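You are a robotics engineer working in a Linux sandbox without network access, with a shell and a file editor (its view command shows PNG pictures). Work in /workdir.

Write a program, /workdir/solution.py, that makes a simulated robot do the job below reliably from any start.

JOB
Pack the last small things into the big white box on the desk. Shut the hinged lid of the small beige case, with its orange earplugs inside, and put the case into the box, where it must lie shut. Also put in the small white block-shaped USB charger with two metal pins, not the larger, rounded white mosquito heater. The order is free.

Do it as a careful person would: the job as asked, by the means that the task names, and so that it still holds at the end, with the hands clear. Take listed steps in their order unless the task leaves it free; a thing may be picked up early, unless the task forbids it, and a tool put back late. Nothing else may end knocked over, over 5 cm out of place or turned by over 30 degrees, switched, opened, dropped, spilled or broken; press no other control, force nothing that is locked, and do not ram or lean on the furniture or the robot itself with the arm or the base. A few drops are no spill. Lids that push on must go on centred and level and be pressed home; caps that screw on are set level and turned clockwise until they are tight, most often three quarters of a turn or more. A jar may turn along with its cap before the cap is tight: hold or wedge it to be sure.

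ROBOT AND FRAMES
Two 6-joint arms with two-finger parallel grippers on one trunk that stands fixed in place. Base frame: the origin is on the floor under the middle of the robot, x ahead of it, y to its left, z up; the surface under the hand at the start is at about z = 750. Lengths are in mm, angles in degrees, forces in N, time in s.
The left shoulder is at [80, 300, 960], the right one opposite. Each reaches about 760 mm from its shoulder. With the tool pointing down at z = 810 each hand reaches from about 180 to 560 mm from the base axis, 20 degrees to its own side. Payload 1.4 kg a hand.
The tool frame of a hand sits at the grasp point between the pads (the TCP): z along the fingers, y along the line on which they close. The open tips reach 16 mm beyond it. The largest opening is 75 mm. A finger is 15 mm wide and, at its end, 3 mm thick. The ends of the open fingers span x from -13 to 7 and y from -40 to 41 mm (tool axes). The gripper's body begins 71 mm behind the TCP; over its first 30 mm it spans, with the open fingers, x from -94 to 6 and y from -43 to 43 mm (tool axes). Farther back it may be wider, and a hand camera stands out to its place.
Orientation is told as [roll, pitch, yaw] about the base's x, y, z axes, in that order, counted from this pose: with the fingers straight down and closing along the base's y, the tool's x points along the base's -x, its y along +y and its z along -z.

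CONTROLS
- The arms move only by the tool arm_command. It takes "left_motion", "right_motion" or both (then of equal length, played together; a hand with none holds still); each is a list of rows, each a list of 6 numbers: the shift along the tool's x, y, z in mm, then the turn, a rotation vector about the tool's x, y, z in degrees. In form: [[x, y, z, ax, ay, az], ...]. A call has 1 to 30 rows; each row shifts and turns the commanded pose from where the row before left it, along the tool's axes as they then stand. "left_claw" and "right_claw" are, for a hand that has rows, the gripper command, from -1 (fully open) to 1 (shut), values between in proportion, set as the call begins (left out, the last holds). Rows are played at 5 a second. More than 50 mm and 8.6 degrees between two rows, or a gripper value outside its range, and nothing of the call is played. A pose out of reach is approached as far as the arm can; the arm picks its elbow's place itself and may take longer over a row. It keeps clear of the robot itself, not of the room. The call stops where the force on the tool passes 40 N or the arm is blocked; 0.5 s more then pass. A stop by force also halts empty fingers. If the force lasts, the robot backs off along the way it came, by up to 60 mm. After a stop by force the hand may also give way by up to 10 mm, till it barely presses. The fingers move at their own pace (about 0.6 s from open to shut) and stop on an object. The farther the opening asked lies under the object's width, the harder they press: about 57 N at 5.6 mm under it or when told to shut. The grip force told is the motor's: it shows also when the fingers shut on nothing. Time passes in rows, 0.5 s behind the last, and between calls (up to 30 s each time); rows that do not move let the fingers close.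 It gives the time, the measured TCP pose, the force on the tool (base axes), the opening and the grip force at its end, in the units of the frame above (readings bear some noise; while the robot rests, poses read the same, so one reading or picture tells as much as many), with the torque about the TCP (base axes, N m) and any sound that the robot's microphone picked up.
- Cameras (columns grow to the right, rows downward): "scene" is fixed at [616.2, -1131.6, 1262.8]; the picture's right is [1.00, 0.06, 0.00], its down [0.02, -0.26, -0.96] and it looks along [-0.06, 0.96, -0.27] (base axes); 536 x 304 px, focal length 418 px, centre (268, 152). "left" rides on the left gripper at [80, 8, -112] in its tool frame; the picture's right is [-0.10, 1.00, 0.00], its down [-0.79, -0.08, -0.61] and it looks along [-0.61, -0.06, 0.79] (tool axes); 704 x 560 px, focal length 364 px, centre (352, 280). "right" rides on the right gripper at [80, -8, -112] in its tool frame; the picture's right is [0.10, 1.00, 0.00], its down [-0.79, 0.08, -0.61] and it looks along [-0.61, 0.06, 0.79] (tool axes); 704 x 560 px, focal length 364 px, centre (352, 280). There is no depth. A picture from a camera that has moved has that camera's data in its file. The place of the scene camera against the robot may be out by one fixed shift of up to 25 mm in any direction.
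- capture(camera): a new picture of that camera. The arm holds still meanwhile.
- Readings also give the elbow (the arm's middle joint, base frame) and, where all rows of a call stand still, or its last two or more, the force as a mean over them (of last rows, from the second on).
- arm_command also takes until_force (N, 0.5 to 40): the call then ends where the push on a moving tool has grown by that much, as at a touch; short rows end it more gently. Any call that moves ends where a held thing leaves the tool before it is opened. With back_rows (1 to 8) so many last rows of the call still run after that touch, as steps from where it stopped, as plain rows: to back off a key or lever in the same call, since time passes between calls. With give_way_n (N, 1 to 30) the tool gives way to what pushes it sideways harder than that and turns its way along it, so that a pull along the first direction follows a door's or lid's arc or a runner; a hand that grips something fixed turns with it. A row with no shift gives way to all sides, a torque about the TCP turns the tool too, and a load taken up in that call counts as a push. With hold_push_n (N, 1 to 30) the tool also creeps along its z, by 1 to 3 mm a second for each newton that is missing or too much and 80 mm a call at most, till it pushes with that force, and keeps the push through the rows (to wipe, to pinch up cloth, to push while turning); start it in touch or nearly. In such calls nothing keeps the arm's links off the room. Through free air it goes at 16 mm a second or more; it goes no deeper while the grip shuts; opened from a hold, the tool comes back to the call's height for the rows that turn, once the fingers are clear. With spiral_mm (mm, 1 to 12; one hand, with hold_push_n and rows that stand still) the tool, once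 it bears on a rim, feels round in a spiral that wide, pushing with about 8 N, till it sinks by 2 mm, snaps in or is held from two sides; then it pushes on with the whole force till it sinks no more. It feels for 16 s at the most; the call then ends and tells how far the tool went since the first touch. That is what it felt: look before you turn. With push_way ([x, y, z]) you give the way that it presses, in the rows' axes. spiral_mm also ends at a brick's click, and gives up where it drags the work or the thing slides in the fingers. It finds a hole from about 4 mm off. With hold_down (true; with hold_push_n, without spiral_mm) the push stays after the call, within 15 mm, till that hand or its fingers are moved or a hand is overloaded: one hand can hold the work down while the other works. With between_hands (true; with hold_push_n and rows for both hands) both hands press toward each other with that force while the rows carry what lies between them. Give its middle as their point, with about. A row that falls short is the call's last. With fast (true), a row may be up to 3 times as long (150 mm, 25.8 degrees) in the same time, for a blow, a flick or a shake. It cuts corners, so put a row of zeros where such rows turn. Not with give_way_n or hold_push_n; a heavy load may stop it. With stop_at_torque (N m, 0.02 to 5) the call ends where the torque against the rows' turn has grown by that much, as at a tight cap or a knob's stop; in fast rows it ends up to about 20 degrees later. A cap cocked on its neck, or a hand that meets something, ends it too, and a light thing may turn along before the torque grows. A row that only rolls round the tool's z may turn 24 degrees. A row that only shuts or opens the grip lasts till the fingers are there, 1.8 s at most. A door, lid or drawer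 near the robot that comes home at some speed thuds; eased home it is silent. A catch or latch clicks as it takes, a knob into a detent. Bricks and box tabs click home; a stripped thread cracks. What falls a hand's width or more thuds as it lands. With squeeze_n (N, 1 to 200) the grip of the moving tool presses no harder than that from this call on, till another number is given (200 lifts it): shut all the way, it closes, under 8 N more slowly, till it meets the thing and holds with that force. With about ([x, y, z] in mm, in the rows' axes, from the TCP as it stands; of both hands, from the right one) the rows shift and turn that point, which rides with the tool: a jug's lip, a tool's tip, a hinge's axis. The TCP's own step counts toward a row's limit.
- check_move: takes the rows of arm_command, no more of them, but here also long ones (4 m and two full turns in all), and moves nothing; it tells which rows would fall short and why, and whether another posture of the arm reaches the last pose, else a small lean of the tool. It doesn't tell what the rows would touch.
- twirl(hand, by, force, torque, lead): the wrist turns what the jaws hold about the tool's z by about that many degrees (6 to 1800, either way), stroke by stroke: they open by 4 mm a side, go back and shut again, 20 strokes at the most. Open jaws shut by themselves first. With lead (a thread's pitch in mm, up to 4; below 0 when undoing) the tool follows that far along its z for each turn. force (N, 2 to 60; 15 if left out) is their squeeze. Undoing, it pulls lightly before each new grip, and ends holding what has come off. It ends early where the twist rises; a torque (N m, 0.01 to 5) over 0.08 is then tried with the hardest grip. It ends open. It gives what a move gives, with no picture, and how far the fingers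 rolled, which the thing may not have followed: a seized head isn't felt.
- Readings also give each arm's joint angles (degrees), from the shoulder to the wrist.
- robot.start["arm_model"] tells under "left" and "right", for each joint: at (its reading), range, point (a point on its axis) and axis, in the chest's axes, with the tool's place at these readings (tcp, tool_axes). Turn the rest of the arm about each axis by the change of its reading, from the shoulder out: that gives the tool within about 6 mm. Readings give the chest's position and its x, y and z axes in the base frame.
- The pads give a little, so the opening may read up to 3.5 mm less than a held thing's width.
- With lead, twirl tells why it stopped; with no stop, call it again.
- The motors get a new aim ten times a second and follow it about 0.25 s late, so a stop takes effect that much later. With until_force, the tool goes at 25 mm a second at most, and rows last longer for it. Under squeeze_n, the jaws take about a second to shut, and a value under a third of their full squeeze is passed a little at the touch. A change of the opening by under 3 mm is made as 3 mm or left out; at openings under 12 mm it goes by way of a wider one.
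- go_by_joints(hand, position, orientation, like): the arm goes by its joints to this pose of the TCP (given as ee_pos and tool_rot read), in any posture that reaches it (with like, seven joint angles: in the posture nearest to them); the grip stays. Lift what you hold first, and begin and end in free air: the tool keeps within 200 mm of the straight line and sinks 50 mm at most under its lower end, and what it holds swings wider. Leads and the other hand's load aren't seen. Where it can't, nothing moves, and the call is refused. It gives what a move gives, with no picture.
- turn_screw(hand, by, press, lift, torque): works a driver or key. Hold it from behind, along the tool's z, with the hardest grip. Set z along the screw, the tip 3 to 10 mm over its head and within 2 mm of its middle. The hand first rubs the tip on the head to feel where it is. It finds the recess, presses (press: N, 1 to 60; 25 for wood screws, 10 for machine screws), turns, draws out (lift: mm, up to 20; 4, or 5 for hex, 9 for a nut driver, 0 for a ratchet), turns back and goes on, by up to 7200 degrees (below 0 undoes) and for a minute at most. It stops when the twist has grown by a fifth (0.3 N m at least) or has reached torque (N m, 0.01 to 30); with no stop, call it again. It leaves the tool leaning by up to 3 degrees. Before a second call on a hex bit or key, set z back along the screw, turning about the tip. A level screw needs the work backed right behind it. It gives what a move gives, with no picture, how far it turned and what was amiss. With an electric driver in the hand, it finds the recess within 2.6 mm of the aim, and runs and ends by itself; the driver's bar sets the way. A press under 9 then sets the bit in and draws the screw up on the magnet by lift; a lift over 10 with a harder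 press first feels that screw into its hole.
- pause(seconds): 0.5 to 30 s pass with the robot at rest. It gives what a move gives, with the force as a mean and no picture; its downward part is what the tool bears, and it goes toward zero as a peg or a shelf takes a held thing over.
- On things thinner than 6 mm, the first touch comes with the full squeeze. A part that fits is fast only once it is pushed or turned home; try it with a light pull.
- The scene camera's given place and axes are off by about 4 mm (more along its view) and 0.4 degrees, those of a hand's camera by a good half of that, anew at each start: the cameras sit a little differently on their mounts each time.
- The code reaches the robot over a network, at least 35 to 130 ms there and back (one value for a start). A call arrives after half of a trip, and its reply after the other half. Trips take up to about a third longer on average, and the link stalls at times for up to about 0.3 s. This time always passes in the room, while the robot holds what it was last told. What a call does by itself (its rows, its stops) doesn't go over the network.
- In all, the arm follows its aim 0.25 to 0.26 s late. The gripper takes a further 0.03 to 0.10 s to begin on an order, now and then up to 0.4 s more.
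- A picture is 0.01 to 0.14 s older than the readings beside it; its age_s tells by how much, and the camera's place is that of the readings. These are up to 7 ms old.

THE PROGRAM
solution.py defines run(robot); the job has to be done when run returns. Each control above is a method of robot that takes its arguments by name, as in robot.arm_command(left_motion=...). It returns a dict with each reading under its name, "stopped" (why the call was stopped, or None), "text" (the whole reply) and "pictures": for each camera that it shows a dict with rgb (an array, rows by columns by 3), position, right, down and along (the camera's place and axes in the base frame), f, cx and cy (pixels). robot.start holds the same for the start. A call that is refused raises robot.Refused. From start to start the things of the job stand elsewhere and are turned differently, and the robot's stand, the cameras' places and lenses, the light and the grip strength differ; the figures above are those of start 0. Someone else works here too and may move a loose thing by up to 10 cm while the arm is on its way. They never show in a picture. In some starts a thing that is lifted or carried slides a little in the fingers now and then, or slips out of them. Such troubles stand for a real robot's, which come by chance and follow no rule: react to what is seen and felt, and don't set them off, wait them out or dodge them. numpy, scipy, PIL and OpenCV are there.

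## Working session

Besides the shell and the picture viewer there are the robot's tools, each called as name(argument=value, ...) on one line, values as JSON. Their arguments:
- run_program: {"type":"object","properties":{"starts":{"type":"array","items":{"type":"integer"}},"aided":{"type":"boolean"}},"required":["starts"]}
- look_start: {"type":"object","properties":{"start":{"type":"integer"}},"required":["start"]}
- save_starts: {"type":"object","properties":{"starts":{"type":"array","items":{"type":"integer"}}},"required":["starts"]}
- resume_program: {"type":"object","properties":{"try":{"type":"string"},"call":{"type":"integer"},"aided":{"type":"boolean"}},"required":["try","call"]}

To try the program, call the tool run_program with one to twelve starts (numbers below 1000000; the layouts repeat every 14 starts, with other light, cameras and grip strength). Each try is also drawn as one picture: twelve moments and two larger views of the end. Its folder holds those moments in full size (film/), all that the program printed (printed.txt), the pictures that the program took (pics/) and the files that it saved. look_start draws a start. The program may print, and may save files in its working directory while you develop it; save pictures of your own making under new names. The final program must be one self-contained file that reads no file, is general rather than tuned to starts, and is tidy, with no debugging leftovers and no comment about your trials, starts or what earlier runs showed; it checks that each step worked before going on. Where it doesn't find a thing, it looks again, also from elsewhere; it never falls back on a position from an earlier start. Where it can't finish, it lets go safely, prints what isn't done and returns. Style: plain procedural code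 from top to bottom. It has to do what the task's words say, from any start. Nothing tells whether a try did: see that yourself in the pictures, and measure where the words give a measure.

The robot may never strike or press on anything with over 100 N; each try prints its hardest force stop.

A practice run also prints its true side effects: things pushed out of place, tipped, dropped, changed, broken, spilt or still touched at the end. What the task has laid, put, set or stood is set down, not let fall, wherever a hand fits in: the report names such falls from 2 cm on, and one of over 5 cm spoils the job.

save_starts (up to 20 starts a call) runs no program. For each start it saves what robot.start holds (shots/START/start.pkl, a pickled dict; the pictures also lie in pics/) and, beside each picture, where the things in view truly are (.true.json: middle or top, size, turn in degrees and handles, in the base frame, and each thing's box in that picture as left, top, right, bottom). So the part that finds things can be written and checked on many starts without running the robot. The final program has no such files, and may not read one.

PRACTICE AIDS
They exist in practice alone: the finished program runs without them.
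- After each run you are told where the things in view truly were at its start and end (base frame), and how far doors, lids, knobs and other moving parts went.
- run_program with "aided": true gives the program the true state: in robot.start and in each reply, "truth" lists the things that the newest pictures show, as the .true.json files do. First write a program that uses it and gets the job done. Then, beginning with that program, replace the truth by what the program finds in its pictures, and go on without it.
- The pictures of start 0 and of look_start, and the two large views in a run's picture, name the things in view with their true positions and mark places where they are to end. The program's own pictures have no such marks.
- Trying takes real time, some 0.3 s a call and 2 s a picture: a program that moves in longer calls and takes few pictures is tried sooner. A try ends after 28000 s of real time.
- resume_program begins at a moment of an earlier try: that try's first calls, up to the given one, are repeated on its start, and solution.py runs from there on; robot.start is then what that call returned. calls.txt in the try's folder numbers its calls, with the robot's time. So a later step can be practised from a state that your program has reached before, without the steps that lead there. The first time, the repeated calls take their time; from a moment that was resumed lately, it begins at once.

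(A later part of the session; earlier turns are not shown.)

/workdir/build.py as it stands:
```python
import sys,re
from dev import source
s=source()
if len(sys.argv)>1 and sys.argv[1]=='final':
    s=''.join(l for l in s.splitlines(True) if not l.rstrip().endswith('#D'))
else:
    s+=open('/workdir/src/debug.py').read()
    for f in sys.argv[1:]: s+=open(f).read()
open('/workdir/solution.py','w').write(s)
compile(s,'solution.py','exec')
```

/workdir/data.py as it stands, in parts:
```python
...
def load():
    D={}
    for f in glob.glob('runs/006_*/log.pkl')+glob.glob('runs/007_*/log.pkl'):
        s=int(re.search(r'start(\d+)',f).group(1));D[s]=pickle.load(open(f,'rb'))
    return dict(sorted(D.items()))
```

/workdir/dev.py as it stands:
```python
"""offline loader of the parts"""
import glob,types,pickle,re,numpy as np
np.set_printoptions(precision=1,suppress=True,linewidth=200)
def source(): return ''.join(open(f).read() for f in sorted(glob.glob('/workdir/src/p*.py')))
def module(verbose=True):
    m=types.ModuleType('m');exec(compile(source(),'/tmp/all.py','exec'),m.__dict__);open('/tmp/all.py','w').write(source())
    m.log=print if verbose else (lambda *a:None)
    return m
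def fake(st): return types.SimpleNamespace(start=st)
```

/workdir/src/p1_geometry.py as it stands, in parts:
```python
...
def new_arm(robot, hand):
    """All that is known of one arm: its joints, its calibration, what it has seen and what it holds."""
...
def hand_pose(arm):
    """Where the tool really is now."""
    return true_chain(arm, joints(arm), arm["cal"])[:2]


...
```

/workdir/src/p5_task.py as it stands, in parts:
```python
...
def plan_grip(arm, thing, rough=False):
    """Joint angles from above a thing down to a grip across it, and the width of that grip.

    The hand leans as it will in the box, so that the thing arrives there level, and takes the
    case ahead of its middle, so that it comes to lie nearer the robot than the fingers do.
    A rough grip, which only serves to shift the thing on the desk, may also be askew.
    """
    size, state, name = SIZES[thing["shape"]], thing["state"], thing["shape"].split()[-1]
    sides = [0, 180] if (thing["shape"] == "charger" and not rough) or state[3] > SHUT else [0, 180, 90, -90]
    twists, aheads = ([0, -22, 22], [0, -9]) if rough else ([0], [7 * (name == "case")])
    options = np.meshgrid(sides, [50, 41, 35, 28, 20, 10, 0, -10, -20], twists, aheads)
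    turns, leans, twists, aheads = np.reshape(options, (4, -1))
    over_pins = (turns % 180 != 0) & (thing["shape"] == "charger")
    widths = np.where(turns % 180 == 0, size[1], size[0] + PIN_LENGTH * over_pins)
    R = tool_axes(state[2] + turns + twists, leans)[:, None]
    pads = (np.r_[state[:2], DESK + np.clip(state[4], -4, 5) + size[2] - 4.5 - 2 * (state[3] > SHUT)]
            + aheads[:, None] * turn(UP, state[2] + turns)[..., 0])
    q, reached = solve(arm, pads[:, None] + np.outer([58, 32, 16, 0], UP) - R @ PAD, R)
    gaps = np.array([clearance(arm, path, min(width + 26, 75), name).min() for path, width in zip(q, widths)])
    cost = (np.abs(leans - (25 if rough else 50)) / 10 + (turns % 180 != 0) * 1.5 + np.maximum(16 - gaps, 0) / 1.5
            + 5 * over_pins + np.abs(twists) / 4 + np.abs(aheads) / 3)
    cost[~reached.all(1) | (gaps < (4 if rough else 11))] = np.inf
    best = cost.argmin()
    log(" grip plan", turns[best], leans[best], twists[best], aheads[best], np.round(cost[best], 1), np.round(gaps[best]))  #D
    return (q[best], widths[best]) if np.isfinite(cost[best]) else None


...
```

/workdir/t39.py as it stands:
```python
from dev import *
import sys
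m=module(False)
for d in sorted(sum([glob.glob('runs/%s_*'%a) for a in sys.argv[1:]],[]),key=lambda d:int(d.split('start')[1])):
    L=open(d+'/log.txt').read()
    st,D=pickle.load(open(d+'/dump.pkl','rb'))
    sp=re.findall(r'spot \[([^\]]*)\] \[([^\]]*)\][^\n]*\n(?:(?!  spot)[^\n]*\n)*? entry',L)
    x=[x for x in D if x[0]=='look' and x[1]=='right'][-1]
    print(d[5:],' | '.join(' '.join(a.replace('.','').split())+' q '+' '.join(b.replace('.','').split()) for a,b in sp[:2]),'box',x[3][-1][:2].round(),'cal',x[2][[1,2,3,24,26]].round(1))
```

run_program(starts=[52,53,54,55,1067,20481,77777,123456,500003,654321,888888,999999])

```text
start 52: the program ran to its end; ended at 233 s after 126 calls; force stops 0; side effects: none; picture: runs/033_start52/film.png
truly, at the start (base frame, mm): earplug case lid middle [508.0, 50.0, 785.0], turned to 100.0 degrees (shut 0.0, open 115.0); beige earplug case middle [480.0, 50.0, 757.0], turned -90.0 degrees; big white box middle [736.0, -13.0, 812.0], turned -91.0 degrees; white usb charger middle [500.0, -130.0, 763.0], turned -89.0 degrees; orange earplug middle [474.0, 50.0, 759.0], turned 0.0 degrees; orange earplug middle [486.0, 50.0, 759.0], turned -179.0 degrees; white carton of cotton pads middle [668.0, 122.0, 762.0], turned -91.0 degrees; flat white carton of floss middle [733.0, 121.0, 758.0], turned -91.0 degrees; thick white supply flex middle [614.0, 612.0, 738.0]; slim white toothbrush carton middle [739.0, 53.0, 762.0], turned -91.0 degrees
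truly, at the end (base frame, mm): earplug case lid middle [701.0, -58.0, 782.0], turned to -0.0 degrees (shut 0.0, open 115.0); beige earplug case middle [703.0, -56.0, 772.0], turned -103.0 degrees; big white box middle [736.0, -13.0, 812.0], turned -91.0 degrees; white carton of cotton pads middle [668.0, 122.0, 762.0], turned -91.0 degrees; orange earplug middle [693.0, -63.0, 771.0], turned -25.0 degrees; flat white carton of floss middle [733.0, 121.0, 758.0], turned -91.0 degrees; thick white supply flex middle [614.0, 612.0, 738.0]; orange earplug middle [694.0, -48.0, 774.0], turned -41.0 degrees; slim white toothbrush carton middle [739.0, 53.0, 762.0], turned -91.0 degrees
truly, parts that move: earplug case lid turns from 0 (shut) to 115 (open) degrees: 100 at the start, -0 to 100 on the way, -0 at the end; red switch of the socket block turns from -12 (shut) to 12 (open) degrees: -12 at the start, -12 to -12 on the way, -12 at the end
The charger and the shut case are in the box.

start 53: the program ran to its end; ended at 221 s after 121 calls; force stops 0; side effects: none; picture: runs/033_start53/film.png
truly, at the start (base frame, mm): earplug case lid middle [508.0, 50.0, 785.0], turned to 100.0 degrees (shut 0.0, open 115.0); beige earplug case middle [480.0, 50.0, 757.0], turned -90.0 degrees; big white box middle [736.0, -13.0, 812.0], turned -91.0 degrees; white usb charger middle [500.0, -130.0, 763.0], turned -89.0 degrees; orange earplug middle [474.0, 50.0, 759.0], turned 0.0 degrees; orange earplug middle [486.0, 50.0, 759.0], turned -179.0 degrees; white carton of cotton pads middle [668.0, 122.0, 762.0], turned -91.0 degrees; flat white carton of floss middle [733.0, 121.0, 758.0], turned -91.0 degrees; thick white supply flex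 middle [614.0, 612.0, 738.0]
truly, at the end (base frame, mm): earplug case lid middle [742.0, -50.0, 777.0], turned to -0.0 degrees (shut 0.0, open 115.0); beige earplug case middle [739.0, -50.0, 767.0], turned -78.0 degrees; big white box middle [736.0, -13.0, 812.0], turned -91.0 degrees; white carton of cotton pads middle [668.0, 122.0, 762.0], turned -91.0 degrees; flat white carton of floss middle [733.0, 121.0, 758.0], turned -91.0 degrees; thick white supply flex middle [614.0, 612.0, 738.0]; orange earplug middle [751.0, -56.0, 765.0], turned 172.0 degrees; orange earplug middle [744.0, -47.0, 766.0], turned -39.0 degrees
truly, parts that move: earplug case lid turns from 0 (shut) to 115 (open) degrees: 100 at the start, -0 to 100 on the way, -0 at the end
The charger and the shut case are in the box.

start 54: the program ran to its end; ended at 223 s after 120 calls; force stops 0; side effects: none; picture: runs/033_start54/film.png
truly, at the start (base frame, mm): earplug case lid middle [508.0, 50.0, 785.0], turned to 100.0 degrees (shut 0.0, open 115.0); beige earplug case middle [480.0, 50.0, 757.0], turned -90.0 degrees; big white box middle [736.0, -13.0, 812.0], turned -91.0 degrees; white usb charger middle [500.0, -130.0, 763.0], turned -89.0 degrees; orange earplug middle [474.0, 50.0, 759.0], turned 0.0 degrees; orange earplug middle [486.0, 50.0, 759.0], turned -179.0 degrees; white carton of cotton pads middle [668.0, 122.0, 762.0], turned -91.0 degrees; flat white carton of floss middle [733.0, 121.0, 758.0], turned -91.0 degrees; thick white supply flex middle [614.0, 612.0, 738.0]
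truly, at the end (base frame, mm): earplug case lid middle [709.0, -57.0, 782.0], turned to -0.0 degrees (shut 0.0, open 115.0); beige earplug case middle [710.0, -55.0, 772.0], turned -110.0 degrees; big white box middle [736.0, -13.0, 812.0], turned -91.0 degrees; white carton of cotton pads middle [668.0, 122.0, 762.0], turned -91.0 degrees; flat white carton of floss middle [733.0, 121.0, 758.0], turned -91.0 degrees; orange earplug middle [700.0, -59.0, 772.0], turned -57.0 degrees; thick white supply flex middle [614.0, 612.0, 738.0]; orange earplug middle [708.0, -64.0, 772.0], turned 108.0 degrees
truly, parts that move: earplug case lid turns from 0 (shut) to 115 (open) degrees: 100 at the start, -0 to 100 on the way, -0 at the end; red switch of the socket block turns from -12 (shut) to 12 (open) degrees: -12 at the start, -12 to -12 on the way, -12 at the end
The charger and the shut case are in the box.

start 55: the program ran to its end; ended at 225 s after 124 calls; force stops 0; side effects: none; picture: runs/033_start55/film.png
truly, at the start (base frame, mm): earplug case lid middle [508.0, 50.0, 785.0], turned to 100.0 degrees (shut 0.0, open 115.0); beige earplug case middle [480.0, 50.0, 757.0], turned -90.0 degrees; big white box middle [736.0, -13.0, 812.0], turned -91.0 degrees; white usb charger middle [500.0, -130.0, 763.0], turned -89.0 degrees; orange earplug middle [474.0, 50.0, 759.0], turned 0.0 degrees; orange earplug middle [486.0, 50.0, 759.0], turned -179.0 degrees; white carton of cotton pads middle [668.0, 122.0, 762.0], turned -91.0 degrees; flat white carton of floss middle [733.0, 121.0, 758.0], turned -91.0 degrees; thick white supply flex middle [614.0, 612.0, 738.0]; slim white toothbrush carton middle [739.0, 53.0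, 762.0], turned -91.0 degrees; cap of the shampoo tube middle [722.0, 21.0, 767.0], turned -92.0 degrees
truly, at the end (base frame, mm): earplug case lid middle [739.0, -41.0, 777.0], turned to -0.0 degrees (shut 0.0, open 115.0); beige earplug case middle [736.0, -41.0, 767.0], turned -101.0 degrees; big white box middle [736.0, -13.0, 812.0], turned -91.0 degrees; white carton of cotton pads middle [668.0, 122.0, 762.0], turned -91.0 degrees; flat white carton of floss middle [733.0, 121.0, 758.0], turned -91.0 degrees; thick white supply flex middle [614.0, 612.0, 738.0]; slim white toothbrush carton middle [739.0, 52.0, 762.0], turned -91.0 degrees; cap of the shampoo tube middle [722.0, 21.0, 767.0], turned -92.0 degrees
truly, parts that move: earplug case lid turns from 0 (shut) to 115 (open) degrees: 100 at the start, -0 to 100 on the way, -0 at the end; red switch of the socket block turns from -12 (shut) to 12 (open) degrees: -12 at the start, -12 to -12 on the way, -12 at the end
The charger and the shut case are in the box.

start 1067: the program ran to its end; ended at 221 s after 122 calls; force stops 0; side effects: none; picture: runs/033_start1067/film.png
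truly, at the start (base frame, mm): earplug case lid middle [508.0, 50.0, 785.0], turned to 100.0 degrees (shut 0.0, open 115.0); beige earplug case middle [480.0, 50.0, 757.0], turned -90.0 degrees; big white box middle [736.0, -13.0, 812.0], turned -91.0 degrees; white usb charger middle [500.0, -130.0, 763.0], turned -89.0 degrees; orange earplug middle [474.0, 50.0, 759.0], turned 0.0 degrees; orange earplug middle [486.0, 50.0, 759.0], turned -179.0 degrees; cap of the body lotion tube middle [637.0, -95.0, 767.0], turned -91.0 degrees; white tube of body lotion middle [690.0, -95.0, 760.0], turned -91.0 degrees; broad white shoe cloth carton middle [735.0, -136.0, 762.0], turned -91.0 degrees; pale pouch with a shower cap middle [686.0, -49.0, 759.0]; thick white supply flex middle [614.0, 612.0, 738.0]
truly, at the end (base frame, mm): earplug case lid middle [740.0, -56.0, 777.0], turned to -0.0 degrees (shut 0.0, open 115.0); beige earplug case middle [737.0, -55.0, 767.0], turned -112.0 degrees; big white box middle [736.0, -13.0, 812.0], turned -91.0 degrees; white usb charger middle [720.0, -124.0, 785.0], turned 121.0 degrees; cap of the body lotion tube middle [637.0, -95.0, 767.0], turned -90.0 degrees; white tube of body lotion middle [690.0, -96.0, 760.0], turned -90.0 degrees; broad white shoe cloth carton middle [735.0, -136.0, 762.0], turned -91.0 degrees; pale pouch with a shower cap middle [690.0, -48.0, 759.0]; thick white supply flex middle [614.0, 612.0, 738.0]; orange earplug middle [743.0, -67.0, 766.0], turned 135.0 degrees; orange earplug middle [748.0, -51.0, 766.0], turned -56.0 degrees
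truly, parts that move: earplug case lid turns from 0 (shut) to 115 (open) degrees: 100 at the start, -0 to 100 on the way, -0 at the end; red switch of the socket block turns from -12 (shut) to 12 (open) degrees: -12 at the start, -12 to -12 on the way, -12 at the end
The charger and the shut case are in the box.

start 20481: the program ran to its end; ended at 228 s after 124 calls; force stops 0; side effects: none; picture: runs/033_start20481/film.png
truly, at the start (base frame, mm): earplug case lid middle [508.0, 50.0, 785.0], turned to 100.0 degrees (shut 0.0, open 115.0); beige earplug case middle [480.0, 50.0, 757.0], turned -90.0 degrees; big white box middle [736.0, -13.0, 812.0], turned -91.0 degrees; white usb charger middle [500.0, -130.0, 763.0], turned -89.0 degrees; orange earplug middle [474.0, 50.0, 759.0], turned 0.0 degrees; orange earplug middle [486.0, 50.0, 759.0], turned -179.0 degrees; white carton of cotton pads middle [668.0, 122.0, 762.0], turned -91.0 degrees; flat white carton of floss middle [733.0, 121.0, 758.0], turned -91.0 degrees; thick white supply flex middle [614.0, 612.0, 738.0]; slim white toothbrush carton middle [739.0, 53.0, 762.0], turned -91.0 degrees
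truly, at the end (base frame, mm): earplug case lid middle [759.0, -44.0, 776.0], turned to -0.0 degrees (shut 0.0, open 115.0); beige earplug case middle [749.0, -43.0, 776.0], turned -95.0 degrees; big white box middle [736.0, -13.0, 812.0], turned -91.0 degrees; white carton of cotton pads middle [668.0, 122.0, 762.0], turned -91.0 degrees; flat white carton of floss middle [733.0, 121.0, 758.0], turned -91.0 degrees; thick white supply flex middle [614.0, 612.0, 738.0]; slim white toothbrush carton middle [739.0, 53.0, 762.0], turned -91.0 degrees
truly, parts that move: earplug case lid turns from 0 (shut) to 115 (open) degrees: 100 at the start, -0 to 100 on the way, -0 at the end; red switch of the socket block turns from -12 (shut) to 12 (open) degrees: -12 at the start, -12 to -12 on the way, -12 at the end
The charger and the shut case are in the box.

start 77777: the program ran to its end; ended at 230 s after 120 calls; force stops 0; side effects: none; picture: runs/033_start77777/film.png
truly, at the start (base frame, mm): earplug case lid middle [508.0, 50.0, 785.0], turned to 100.0 degrees (shut 0.0, open 115.0); beige earplug case middle [480.0, 50.0, 757.0], turned -90.0 degrees; big white box middle [736.0, -13.0, 812.0], turned -91.0 degrees; white usb charger middle [500.0, -130.0, 763.0], turned -89.0 degrees; orange earplug middle [474.0, 50.0, 759.0], turned 0.0 degrees; orange earplug middle [486.0, 50.0, 759.0], turned -179.0 degrees; white carton of cotton pads middle [668.0, 122.0, 762.0], turned -91.0 degrees; flat white carton of floss middle [733.0, 121.0, 758.0], turned -91.0 degrees; thick white supply flex middle [614.0, 612.0, 738.0]
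truly, at the end (base frame, mm): earplug case lid middle [700.0, -59.0, 781.0], turned to -0.0 degrees (shut 0.0, open 115.0); beige earplug case middle [701.0, -56.0, 771.0], turned -96.0 degrees; big white box middle [736.0, -13.0, 812.0], turned -91.0 degrees; white carton of cotton pads middle [668.0, 122.0, 762.0], turned -91.0 degrees; orange earplug middle [689.0, -64.0, 770.0], turned -14.0 degrees; orange earplug middle [700.0, -65.0, 770.0], turned 107.0 degrees; flat white carton of floss middle [733.0, 121.0, 758.0], turned -91.0 degrees; thick white supply flex middle [614.0, 612.0, 738.0]
truly, parts that move: earplug case lid turns from 0 (shut) to 115 (open) degrees: 100 at the start, -0 to 100 on the way, -0 at the end; red switch of the socket block turns from -12 (shut) to 12 (open) degrees: -12 at the start, -12 to -12 on the way, -12 at the end
The charger and the shut case are in the box.

start 123456: the program ran to its end; ended at 229 s after 120 calls; force stops 0; side effects: none; picture: runs/033_start123456/film.png
truly, at the start (base frame, mm): earplug case lid middle [508.0, 50.0, 785.0], turned to 100.0 degrees (shut 0.0, open 115.0); beige earplug case middle [480.0, 50.0, 757.0], turned -90.0 degrees; big white box middle [736.0, -13.0, 812.0], turned -91.0 degrees; white usb charger middle [500.0, -130.0, 763.0], turned -89.0 degrees; orange earplug middle [474.0, 50.0, 759.0], turned 0.0 degrees; orange earplug middle [486.0, 50.0, 759.0], turned -179.0 degrees; white carton of cotton pads middle [668.0, 122.0, 762.0], turned -91.0 degrees; flat white carton of floss middle [733.0, 121.0, 758.0], turned -91.0 degrees; pale pouch with a shower cap middle [686.0, -49.0, 759.0]; thick white supply flex middle [614.0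, 612.0, 738.0]; slim white toothbrush carton middle [739.0, 53.0, 762.0], turned -91.0 degrees; cap of the shampoo tube middle [722.0, 21.0, 767.0], turned -92.0 degrees
truly, at the end (base frame, mm): earplug case lid middle [704.0, -54.0, 782.0], turned to -0.0 degrees (shut 0.0, open 115.0); beige earplug case middle [705.0, -53.0, 772.0], turned -116.0 degrees; big white box middle [736.0, -13.0, 812.0], turned -91.0 degrees; white carton of cotton pads middle [668.0, 122.0, 762.0], turned -91.0 degrees; flat white carton of floss middle [733.0, 121.0, 758.0], turned -91.0 degrees; orange earplug middle [698.0, -60.0, 771.0], turned -49.0 degrees; thick white supply flex middle [614.0, 612.0, 738.0]; orange earplug middle [697.0, -50.0, 773.0], turned -61.0 degrees; pale pouch with a shower cap middle [692.0, -46.0, 760.0]; slim white toothbrush carton middle [739.0, 53.0, 762.0], turned -91.0 degrees; cap of the shampoo tube middle [722.0, 21.0, 767.0], turned -92.0 degrees
truly, parts that move: earplug case lid turns from 0 (shut) to 115 (open) degrees: 100 at the start, -0 to 100 on the way, -0 at the end
The charger and the shut case are in the box.

start 500003: the program ran to its end; ended at 235 s after 121 calls; force stops 0; side effects: none; picture: runs/033_start500003/film.png
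truly, at the start (base frame, mm): earplug case lid middle [508.0, 50.0, 785.0], turned to 100.0 degrees (shut 0.0, open 115.0); beige earplug case middle [480.0, 50.0, 757.0], turned -90.0 degrees; big white box middle [736.0, -13.0, 812.0], turned -91.0 degrees; white usb charger middle [500.0, -130.0, 763.0], turned -89.0 degrees; orange earplug middle [474.0, 50.0, 759.0], turned 0.0 degrees; orange earplug middle [486.0, 50.0, 759.0], turned -179.0 degrees; white carton of cotton pads middle [668.0, 122.0, 762.0], turned -91.0 degrees; flat white carton of floss middle [733.0, 121.0, 758.0], turned -91.0 degrees; pale pouch with a shower cap middle [686.0, -49.0, 759.0]; thick white supply flex middle [614.0, 612.0, 738.0]; slim white toothbrush carton middle [739.0, 53.0, 762.0], turned -91.0 degrees; cap of the shampoo tube middle [722.0, 21.0, 767.0], turned -92.0 degrees
truly, at the end (base frame, mm): earplug case lid middle [704.0, -57.0, 782.0], turned to -0.0 degrees (shut 0.0, open 115.0); beige earplug case middle [706.0, -56.0, 772.0], turned -113.0 degrees; big white box middle [736.0, -13.0, 812.0], turned -91.0 degrees; white carton of cotton pads middle [668.0, 122.0, 762.0], turned -91.0 degrees; orange earplug middle [696.0, -59.0, 772.0], turned -50.0 degrees; flat white carton of floss middle [733.0, 121.0, 758.0], turned -91.0 degrees; thick white supply flex middle [614.0, 612.0, 738.0]; pale pouch with a shower cap middle [689.0, -48.0, 760.0]; orange earplug middle [704.0, -46.0, 775.0], turned -57.0 degrees; slim white toothbrush carton middle [739.0, 53.0, 762.0], turned -91.0 degrees; cap of the shampoo tube middle [722.0, 21.0, 767.0], turned -92.0 degrees
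truly, parts that move: earplug case lid turns from 0 (shut) to 115 (open) degrees: 100 at the start, -0 to 100 on the way, -0 at the end
The charger and the shut case are in the box.

start 654321: the program ran to its end; ended at 220 s after 120 calls; force stops 0; side effects: none; picture: runs/033_start654321/film.png
truly, at the start (base frame, mm): earplug case lid middle [508.0, 50.0, 785.0], turned to 100.0 degrees (shut 0.0, open 115.0); beige earplug case middle [480.0, 50.0, 757.0], turned -90.0 degrees; big white box middle [736.0, -13.0, 812.0], turned -91.0 degrees; white usb charger middle [500.0, -130.0, 763.0], turned -89.0 degrees; orange earplug middle [474.0, 50.0, 759.0], turned 0.0 degrees; orange earplug middle [486.0, 50.0, 759.0], turned -179.0 degrees; cap of the body lotion tube middle [637.0, -95.0, 767.0], turned -91.0 degrees; white tube of body lotion middle [690.0, -95.0, 760.0], turned -91.0 degrees; broad white shoe cloth carton middle [735.0, -136.0, 762.0], turned -91.0 degrees; pale pouch with a shower cap middle [686.0, -49.0, 759.0]; thick white supply flex middle [614.0, 612.0, 738.0]
truly, at the end (base frame, mm): earplug case lid middle [713.0, -61.0, 781.0], turned to -0.0 degrees (shut 0.0, open 115.0); beige earplug case middle [714.0, -58.0, 771.0], turned -90.0 degrees; big white box middle [736.0, -13.0, 812.0], turned -91.0 degrees; white usb charger middle [722.0, -122.0, 785.0], turned 113.0 degrees; cap of the body lotion tube middle [637.0, -95.0, 767.0], turned -91.0 degrees; white tube of body lotion middle [690.0, -95.0, 760.0], turned -91.0 degrees; broad white shoe cloth carton middle [735.0, -136.0, 762.0], turned -91.0 degrees; pale pouch with a shower cap middle [686.0, -49.0, 759.0]; thick white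 supply flex middle [614.0, 612.0, 738.0]; orange earplug middle [713.0, -74.0, 768.0], turned 97.0 degrees; orange earplug middle [716.0, -66.0, 771.0], turned 86.0 degrees
truly, parts that move: earplug case lid turns from 0 (shut) to 115 (open) degrees: 100 at the start, -0 to 100 on the way, -0 at the end; red switch of the socket block turns from -12 (shut) to 12 (open) degrees: -12 at the start, -12 to -12 on the way, -12 at the end
The charger and the shut case are in the box.

start 888888: the program ran to its end; ended at 209 s after 116 calls; force stops 0; side effects: none; picture: runs/033_start888888/film.png
truly, at the start (base frame, mm): earplug case lid middle [508.0, 0.0, 785.0], turned to 100.0 degrees (shut 0.0, open 115.0); beige earplug case middle [480.0, 0.0, 757.0], turned -90.0 degrees; big white box middle [736.0, -63.0, 812.0], turned -91.0 degrees; white usb charger middle [500.0, -180.0, 763.0], turned -89.0 degrees; orange earplug middle [474.0, 0.0, 759.0], turned 0.0 degrees; orange earplug middle [486.0, 0.0, 759.0], turned -179.0 degrees; thick white supply flex middle [614.0, 562.0, 738.0]; white carton of cotton pads middle [668.0, 72.0, 762.0], turned -91.0 degrees; flat white carton of floss middle [733.0, 71.0, 758.0], turned -91.0 degrees; cap of the shampoo tube middle [722.0, -29.0, 767.0], turned -92.0 degrees
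truly, at the end (base frame, mm): earplug case lid middle [704.0, -108.0, 781.0], turned to -0.0 degrees (shut 0.0, open 115.0); beige earplug case middle [706.0, -106.0, 771.0], turned -101.0 degrees; big white box middle [736.0, -63.0, 812.0], turned -91.0 degrees; thick white supply flex middle [614.0, 562.0, 738.0]; white carton of cotton pads middle [668.0, 72.0, 762.0], turned -91.0 degrees; orange earplug middle [706.0, -115.0, 771.0], turned 152.0 degrees; flat white carton of floss middle [733.0, 71.0, 758.0], turned -91.0 degrees; cap of the shampoo tube middle [722.0, -29.0, 767.0], turned -92.0 degrees
truly, parts that move: earplug case lid turns from 0 (shut) to 115 (open) degrees: 100 at the start, -0 to 100 on the way, -0 at the end
The charger and the shut case are in the box.

start 999999: the program ran to its end; ended at 246 s after 126 calls; force stops 0; side effects: none; picture: runs/033_start999999/film.png
truly, at the start (base frame, mm): earplug case lid middle [508.0, 50.0, 785.0], turned to 100.0 degrees (shut 0.0, open 115.0); beige earplug case middle [480.0, 50.0, 757.0], turned -90.0 degrees; big white box middle [736.0, -13.0, 812.0], turned -91.0 degrees; white usb charger middle [500.0, -130.0, 763.0], turned -89.0 degrees; orange earplug middle [474.0, 50.0, 759.0], turned 0.0 degrees; orange earplug middle [486.0, 50.0, 759.0], turned -179.0 degrees; cap of the body lotion tube middle [637.0, -95.0, 767.0], turned -91.0 degrees; white tube of body lotion middle [690.0, -95.0, 760.0], turned -91.0 degrees; broad white shoe cloth carton middle [735.0, -136.0, 762.0], turned -91.0 degrees; pale pouch with a shower cap middle [686.0, -49.0, 759.0]; thick white supply flex middle [614.0, 612.0, 738.0]; cap of the shampoo tube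 middle [722.0, 21.0, 767.0], turned -92.0 degrees
truly, at the end (base frame, mm): earplug case lid middle [703.0, -59.0, 781.0], turned to -0.0 degrees (shut 0.0, open 115.0); beige earplug case middle [704.0, -57.0, 771.0], turned -96.0 degrees; big white box middle [736.0, -13.0, 812.0], turned -91.0 degrees; white usb charger middle [717.0, -126.0, 785.0], turned 135.0 degrees; cap of the body lotion tube middle [637.0, -95.0, 767.0], turned -91.0 degrees; white tube of body lotion middle [690.0, -95.0, 760.0], turned -91.0 degrees; broad white shoe cloth carton middle [735.0, -136.0, 762.0], turned -91.0 degrees; orange earplug middle [700.0, -66.0, 771.0], turned 14.0 degrees; orange earplug middle [694.0, -56.0, 772.0], turned -18.0 degrees; pale pouch with a shower cap middle [687.0, -49.0, 760.0]; thick white supply flex middle [614.0, 612.0, 738.0]; cap of the shampoo tube middle [722.0, 21.0, 767.0], turned -92.0 degrees
truly, parts that move: earplug case lid turns from 0 (shut) to 115 (open) degrees: 100 at the start, -0 to 100 on the way, -0 at the end
The charger and the shut case are in the box.
```

```bash
cd /workdir && python3 t39.py 033 | cut -c1-110; python3 - <<'EOF'
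import pickle,glob,json
T={}
for d in glob.glob('/workdir/runs/02[5-7]_start*'):
    if d.endswith('start0'): continue
    st,D=pickle.load(open(d+'/dump.pkl','rb'))
    for x in D[:60]:
        if x[0]=='move':
            for t in x[3].get('truth',[]):
                c=t.get('centre')
                if c and 620<c[0]<850 and abs(c[1]+13)<150: T.setdefault(t['name'],t)
for n,t in sorted(T.items(),key=lambda i:i[1]['centre'][1]): print(n,t['centre'],t.get('size'),t.get('yaw'),t.get('tilt'),t.get('foot_top_z'))
import cv2,numpy as np
ims=[]
for s in (20481,53,55,77777):
    fs=sorted(glob.glob('/workdir/runs/033_start%d/pics/*_right.png'%s))
    im=cv2.imread(fs[-7]);ims.append(np.uint8(np.clip(im*(220/np.percentile(im,97)),0,255))[:430])
cv2.imwrite('/workdir/m.png',np.concatenate([np.concatenate(ims[:2],1),np.concatenate(ims[2:],1)],0))
EOF
```

```text
033_start52 694 -49 781 q 23 78 30 22 103 19 0 | 701 -114 777 q 22 75 37 20 116 10 0 box [727.  -5.] cal [ 0.5
033_start53 724 -47 795 q 22 81 28 17 100 11 0 | 728 -109 790 q 21 80 28 23 115 9 0 box [748.  -2.] cal [ 1.9 
033_start54 712 -63 786 q 21 80 28 22 98 17 0 | 717 -128 778 q 20 80 28 25 111 11 0 box [742. -20.] cal [ 0.6 
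033_start55 723 -56 789 q 21 81 28 18 99 17 0 | 731 -119 788 q 21 81 28 21 117 10 0 box [750. -12.] cal [ 1.8 
033_start1067 713 -44 789 q 22 80 28 20 102 11 0 | 720 -107 782 q 22 80 28 23 117 6 0 box [740.   1.] cal [ 0.
033_start20481 731 -55 795 q 21 81 28 16 98 15 0 | 733 -118 790 q 20 81 28 21 114 13 0 box [752. -10.] cal [ 2
033_start77777 705 -62 784 q 21 78 33 19 99 19 0 | 708 -127 777 q 20 76 36 21 112 11 0 box [735. -19.] cal [-0
033_start123456 707 -51 786 q 22 80 28 21 101 19 0 | 714 -115 780 q 21 80 28 25 115 13 0 box [738.  -7.] cal [
033_start500003 703 -62 782 q 21 79 30 22 99 20 0 | 706 -126 776 q 20 79 30 27 111 13 0 box [735. -18.] cal [ 
033_start654321 714 -43 787 q 22 80 28 20 101 11 0 | 722 -109 782 q 21 80 29 22 115 6 0 box [742.  -0.] cal [ 
033_start888888 693 -105 776 q 17 73 41 19 98 15 0 | 694 -171 770 q 16 72 42 23 108 6 0 box [729. -62.] cal [ 
033_start999999 705 -63 783 q 21 78 32 18 99 19 0 | 711 -128 777 q 20 77 34 21 113 12 0 box [737. -19.] cal [ 
broad white shoe cloth carton [735.0, -136.0, 762.0] [48.0, 216.0, 19.0] -91.0 0 [753.0, 772.0]
brown bottle of toner [801.0, -96.0, 765.0] [24.0, 24.0, 66.0] 89.0 90 [753.0, 777.0]
cap of the toner bottle [833.0, -96.0, 765.0] [20.0, 20.0, 18.0] 89.0 90 [755.0, 775.0]
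white tube of body lotion [690.0, -95.0, 760.0] [32.0, 22.0, 105.0] -91.0 83 [742.0, 778.0]
cap of the body lotion tube [637.0, -95.0, 767.0] [23.0, 23.0, 17.0] -91.0 83 [754.0, 779.0]
earplug case lid [667.0, -75.0, 930.0] None None None None
beige earplug case [667.0, -74.0, 920.0] [52.0, 40.0, 15.0] -90.0 7 [908.0, 931.0]
orange earplug [674.0, -66.0, 922.0] [8.0, 8.0, 24.0] 167.0 97 [915.0, 929.0]
brown bottle of hair oil [808.0, -61.0, 765.0] [24.0, 24.0, 66.0] -92.0 90 [753.0, 777.0]
cap of the hair oil bottle [776.0, -60.0, 765.0] [20.0, 20.0, 18.0] -92.0 90 [755.0, 775.0]
pale pouch with a shower cap [686.0, -49.0, 759.0] None None None None
small yellow pack of plasters [834.0, -18.0, 759.0] [34.0, 22.0, 12.0] -93.0 0 [753.0, 765.0]
big white box [736.0, -13.0, 812.0] [303.0, 228.0, 125.0] -91.0 0 [750.0, 875.0]
black comb [726.0, -2.0, 755.0] [24.0, 188.0, 4.0] -95.0 0 [753.0, 757.0]
white tube of shampoo [779.0, 19.0, 760.0] [32.0, 22.0, 113.0] -92.0 83 [742.0, 778.0]
cap of the shampoo tube [722.0, 21.0, 767.0] [23.0, 23.0, 17.0] -92.0 83 [754.0, 779.0]
slim white toothbrush carton [739.0, 53.0, 762.0] [30.0, 216.0, 19.0] -91.0 0 [753.0, 772.0]
white carton of cotton buds [813.0, 85.0, 765.0] [28.0, 66.0, 25.0] -91.0 0 [753.0, 778.0]
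white carton of thread [806.0, 119.0, 762.0] [26.0, 86.0, 19.0] -91.0 0 [753.0, 772.0]
flat white carton of floss [733.0, 121.0, 758.0] [26.0, 53.0, 10.0] -91.0 0 [753.0, 763.0]
white carton of cotton pads [668.0, 122.0, 762.0] [26.0, 75.0, 19.0] -91.0 0 [753.0, 772.0]
```

View /workdir/m.png

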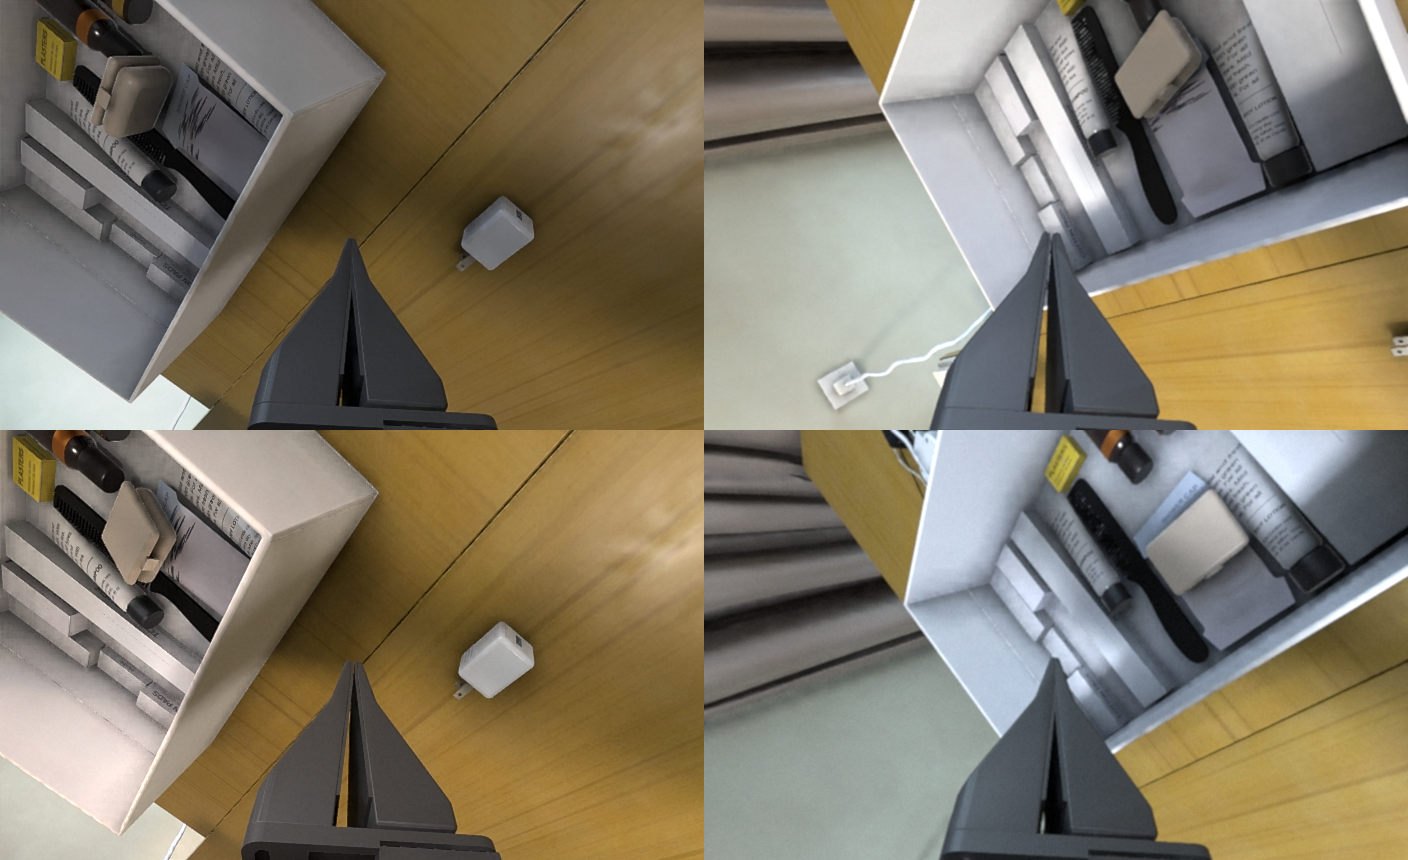

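```bash
cd /workdir && cat > t40.py <<'EOF'
from dev import *
import sys
m=module(False)
for d in sorted(sum([glob.glob('runs/%s_*'%a) for a in sys.argv[1:]],[]),key=lambda d:int(d.split('start')[1])%14):
    st,D=pickle.load(open(d+'/dump.pkl','rb'));arm=m.new_arm(fake(st),'right')
    T={};o=d[5:]+' L%d'%(int(d.split('start')[1])%14);prev=None;hist=[]
    for x in D:
        if x[0]=='look':
            if x[1]=='right': arm['cal'],arm['boxes']=x[2],x[3]
            continue
        if x[1]!='right': continue
        r=x[3];arm['reply']=r
        T={**T}
        for t in r.get('truth',[]):
            n=t['name'];T['lid' if 'case lid' in n else 'case' if 'beige' in n else 'chg' if 'usb ch' in n else 'box' if 'big white' in n else '']=t
        p,R=m.hand_pose(arm)
        hist.append((r['right_grip_force'],p,np.degrees(np.arccos(-R[2,2])),T))
    for i in range(1,len(hist)):
        if hist[i-1][0]>10 and hist[i][0]<10 and hist[i][1][0]>640:
            a=hist[i-1][3];b=hist[-1][3]
            n='case' if a['case']['centre'][0]>640 and hist[i-4][3]['case']['centre']!=a['case']['centre'] else 'chg'
            f=lambda t:'%d,%d,%d y%d t%d'%(*t['centre'],t['yaw'],t['tilt'])
            o+=' | %s lean %d: %s'%(n,hist[i-1][2],f(a[n]))+(' lid dx%d'%(a['lid']['centre'][0]-a[n]['centre'][0]) if n=='case' else '')+' -> '+f(b[n])
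    print(o)
EOF
python3 t40.py 027 025
```

```text
027_start0 L0 | case lean 45: 696,-118,784 y-90 t9 lid dx0 -> 713,-116,773 y-91 t17 | chg lean 47: 717,-169,789 y67 t87 -> 717,-170,785 y110 t90
025_start1 L1 | chg lean 20: 588,-138,763 y-89 t90 -> 717,-120,785 y111 t90 | case lean 47: 708,-66,785 y-90 t9 lid dx-2 -> 733,-63,767 y-88 t22 | chg lean 49: 716,-120,790 y137 t99 -> 717,-120,785 y111 t90
027_start2 L2 | case lean 45: 688,-69,785 y-91 t10 lid dx0 -> 688,-57,768 y-90 t15 | chg lean 50: 720,-123,788 y89 t90 -> 721,-125,785 y131 t90
025_start4 L4 | case lean 50: 713,-69,784 y-87 t12 lid dx-2 -> 733,-67,768 y-73 t14 | chg lean 53: 704,-123,797 y143 t78 -> 706,-125,785 y40 t90
025_start6 L6 | case lean 47: 707,-66,787 y-90 t9 lid dx-1 -> 750,-53,766 y-89 t18
025_start8 L8 | case lean 49: 710,-66,789 y-89 t12 lid dx-2 -> 739,-56,766 y-81 t18 | chg lean 49: 719,-120,789 y132 t97 -> 720,-121,785 y112 t90
025_start9 L9 | case lean 48: 710,-69,788 y-180 t11 lid dx-2 -> 719,-64,769 y-179 t21 | chg lean 50: 718,-119,791 y136 t99 -> 719,-121,785 y109 t90
027_start24 L10 | case lean 50: 700,-67,791 y-90 t7 lid dx0 -> 730,-66,769 y-86 t17 | chg lean 49: 720,-121,788 y82 t90 -> 720,-121,785 y112 t90
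025_start10 L10 | case lean 50: 712,-67,785 y-90 t11 lid dx-2 -> 736,-66,767 y-87 t21 | chg lean 49: 720,-120,789 y103 t92 -> 721,-120,785 y108 t90
027_start11 L11 | case lean 57: 704,-67,795 y-84 t10 lid dx-2 -> 727,-64,770 y-51 t18 | chg lean 57: 725,-122,806 y147 t98 -> 726,-122,785 y115 t90
027_start25 L11 | case lean 56: 704,-69,802 y-85 t10 lid dx-1 -> 742,-59,764 y-91 t10 | chg lean 57: 720,-119,804 y145 t97 -> 721,-119,785 y106 t90
025_start11 L11 | case lean 57: 716,-70,802 y-83 t18 lid dx-3 -> 737,-60,767 y-74 t20 | chg lean 57: 722,-122,808 y163 t107 -> 726,-123,785 y121 t90
027_start27 L13 | case lean 56: 702,-68,794 y-84 t17 lid dx-3 -> 714,-61,773 y-53 t8 | chg lean 56: 719,-119,800 y110 t91 -> 719,-121,785 y110 t90
```

```bash
cd /workdir && grep -n -A8 ' down ' runs/027_start25/log.txt | head -14 | cut -c1-200; grep -B4 ' down ' runs/027_start25/log.txt | head -5| cut -c1-200;  grep -A9 -B3 ' down ' runs/027_start24/log.txt | head -13| cut -c1-200; cat x5.py | head -50
```

```text
175: down True [718.1 -56.3 805.4] 5.3
176-   >69 t126 [720.5 -55.6 806.6] F [6. 3. 1.] w 62.4 0.1  lid -0 case 742,-59,764 y-91 t10 box 736,-13,812 y-91 t0 charger 500,-130,763 y-89 t90  
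177-   >70 t127 [718.1 -57.  814.9] F [ 9.  3. -3.] w 62.4 0.0  lid -0 case 742,-59,764 y-91 t10 box 736,-13,812 y-91 t0 charger 500,-130,763 y-89 t90  
178-  follow [ 0.2 -0.3 -1.4] [ 0.  -0.3  0.  -0.7 -0.4 -0.4]
179-   >71 t129 [718.6 -56.8 823.9] F [ 4.  2. -3.] w 62.4 0.1  lid -0 case 742,-59,764 y-91 t10 box 736,-13,812 y-91 t0 charger 500,-130,763 y-89 t90  
180-  follow [ 1.3  0.1 -3.2] [ 0.1 -0.5  0.  -0.4 -0.3 -0.3]
181-   >72 t130 [716.7 -57.4 838.9] F [-0. -0. -3.] w 62.4 0.2  lid -0 case 742,-59,764 y-91 t10 box 736,-13,812 y-91 t0 charger 500,-130,763 y-89 t90  
182-  follow [ 0.4 -0.2  0.1] [ 0.1 -0.5  0.  -0.3 -0.2 -0.3]
183-   >73 t131 [715.5 -57.8 850.7] F [ 6.  2. -2.] w 62.4 0.0  lid -0 case 742,-59,764 y-91 t10 box 736,-13,812 y-91 t0 charger 500,-130,763 y-89 t90  
--
270: down True [ 719.3 -103.4  808.9] 4.7
271-   >112 t213 [ 720.1 -103.1  809.8] F [-6. -2.  1.] w 36.6 0.1  lid -0 case 742,-59,764 y-91 t10 box 736,-13,812 y-91 t0 charger 721,-119,785 y106 t90  
272-   >113 t215 [ 721.1 -103.4  821.2] F [ 5.  2. -2.] w 36.6 0.1  lid -0 case 742,-59,764 y-91 t10 box 736,-13,812 y-91 t0 charger 721,-119,785 y106 t90  
273-  follow [ 0.3 -0.1  1.7] [ 0.  -0.1  0.  -0.5 -0.1  0.2]
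  follow [0.1 0.5 2.4] [ 0.  -0.2  0.  -0.8 -0.5 -0.4]
   >67 t122 [718.3 -56.2 806.6] F [-9. -2.  2.] w 53.5 33.4  lid 0 case 704,-69,802 y-85 t10 box 736,-13,812 y-91 t0 charger 500,-130,763 y-89 t90  
  follow [-0.1  0.4 -0.6] [-0.  -0.2  0.  -0.8 -0.5 -0.5]
   >68 t124 [718.1 -56.3 805.4] F [-7. -3.  1.] w 53.5 32.9  lid 0 case 704,-69,802 y-85 t10 box 736,-13,812 y-91 t0 charger 500,-130,763 y-89 t90  
 down True [718.1 -56.3 805.4] 5.3
   >66 t122 [691.3 -59.9 801.5] F [-6. -2.  1.] w 53.2 32.6  lid 0 case 700,-67,791 y-90 t7 box 736,-13,812 y-91 t0 charger 500,-130,763 y-89 t90  
  follow [ 0.8 -0.1  3.9] [ 0.1 -0.1 -0.5 -1.  -0.4  0.3]
   >67 t124 [691.3 -59.9 801.5] F [-5. -2.  1.] w 53.2 32.6  lid 0 case 700,-67,791 y-90 t7 box 736,-13,812 y-91 t0 charger 500,-130,763 y-89 t90  
 down True [691.3 -59.9 801.5] 8.8
   >68 t126 [690.3 -59.4 800.9] F [-0. -0. -1.] w 62.2 0.0  lid -0 case 730,-66,769 y-86 t17 box 736,-13,812 y-91 t0 charger 500,-130,763 y-89 t90  
   >69 t128 [691.3 -59.9 806.9] F [ 6.  2. -2.] w 62.2 0.0  lid -0 case 730,-66,769 y-86 t17 box 736,-13,812 y-91 t0 charger 500,-130,763 y-89 t90  
  follow [1.4 0.2 0.3] [ 0.1 -0.2 -0.5 -0.7 -0.4  0.4]
   >70 t129 [689.4 -59.3 814.2] F [ 9.  4. -3.] w 62.2 0.1  lid -0 case 730,-66,769 y-86 t17 box 736,-13,812 y-91 t0 charger 500,-130,763 y-89 t90  
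  follow [ 0.4  1.  -3.2] [ 0.  -0.4 -0.5 -0.4 -0.4  0.4]
   >71 t130 [689.9 -61.1 836.4] F [ 9.  4. -2.] w 62.2 0.0  lid -0 case 730,-66,769 y-86 t17 box 736,-13,812 y-91 t0 charger 500,-130,763 y-89 t90  
  follow [ 2.1 -0.5  7.3] [ 0.1 -0.1 -0.5 -0.3 -0.4  0.4]
   >72 t132 [686.  -61.7 841.4] F [ 6.  2. -2.] w 62.2 0.0  lid -0 case 730,-66,769 y-86 t17 box 736,-13,812 y-91 t0 charger 500,-130,763 y-89 t90  
  follow [-0.1 -0.5 -1.1] [ 0.1 -0.1 -0.6 -0.2 -0.5  0.5]

import glob
def which(robot):
    def gap(k):
        st = pickle.load(open("/workdir/shots/%d/start.pkl" % k, "rb"))
        return sum(np.abs(cv2.blur(np.float32(st["pictures"][c]["rgb"]), (9, 9)) - cv2.blur(np.float32(robot.start["pictures"][c]["rgb"]), (9, 9))).mean() for c in ("scene", "right", "left"))
    return min(SCEN, key=gap)
def stage(arm, name, dx, dy, dyaw):
    global plan_grip
    real = plan_grip
    thing = examine(arm, name)
    c = on_desk(thing["state"][:3])[0]; T = turn(UP, dyaw)
    path, width = real(arm, dict(thing, state=thing["state"] + [dx, dy, dyaw, 0, 0]), True)
    p, R = true_chain(arm, path, arm["cal"])[:2]
    src, ok = solve(arm, (p - c - [dx, dy, 0]) @ T + c, T.T @ R, path)
    plan_grip = lambda *a, **k: (src, width)
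    got = pick_up(arm, name, thing, True)
    plan_grip = real
    global free_place
    rf = free_place; free_place = lambda *a: (path, np.array([dx, dy, 0])); set_down(arm); free_place = rf
    log("STAGED", name, ok.all(), got)
job = main
def main(robot):
    global new_arm, sight_rim, lower_in, pick_up, push_lid
    s = which(robot); sc = SCEN[s]; print("scenario", sc)
    arms = {h: new_arm(robot, h) for h in ("left", "right")}
    if sc[0] in arms:
        a = arms[sc[0]]; survey(a)
        for mv in sc[1:]: stage(a, *mv)
        park(a)
        orig = new_arm
        def new_arm(robot, hand):
            b = orig(robot, hand)
            for k in ("reply", "aim", "goal", "slack"): b[k] = arms[hand][k]
            return b
    elif sc[0] == "drop":
        left = dict(sc[1]); real = sight_rim
        def sight_rim(arm, spot):
            name = "case" if grip_width(arm) > 40 else "charger"
            if name in left:
                foot, h, _ = near_wall(arm); d = left.pop(name)
                q = way_in(spot)[0] if d is None else solve(arm, foot + turn(UP, h) @ d, tool_axes(20, 41))[0]
                travel(arm, q); set_grip(arm, grip_width(arm) + 8); set_grip(arm, 0); log("DROPPED", name)
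                return False
            return real(arm, spot)
    elif sc[0] == "fetch":
        global plan_grip, plan_lid, fetch
        block = set(sc[1:]); g, l, ft = plan_grip, plan_lid, fetch
        blocked = lambda arm, t: arm["hand"] == "right" and t["shape"].split()[-1] in block
        plan_grip = lambda arm, t, rough=False: None if blocked(arm, t) else g(arm, t, rough)
```

```bash
cd /workdir && sed -i 's/else (\[0\], \[7 \* (name == "case")\])/else ([0], [AHEAD * (name == "case")])/' src/p5_task.py && sed -i 's/^LANES = .*/&\nAHEAD = 7.0  # how far beyond its middle the case is gripped/' src/p1_geometry.py && cat > x8.py <<'EOF'

LANES = {"case": 118.0}
AHEAD = 11.0
EOF
python3 build.py x8.py; python3 -c "print([(s,s%14) for s in (67,69,81,83,95,97,59,73,58,68)])"
```

```text
[(67, 11), (69, 13), (81, 11), (83, 13), (95, 11), (97, 13), (59, 3), (73, 3), (58, 2), (68, 12)]
```

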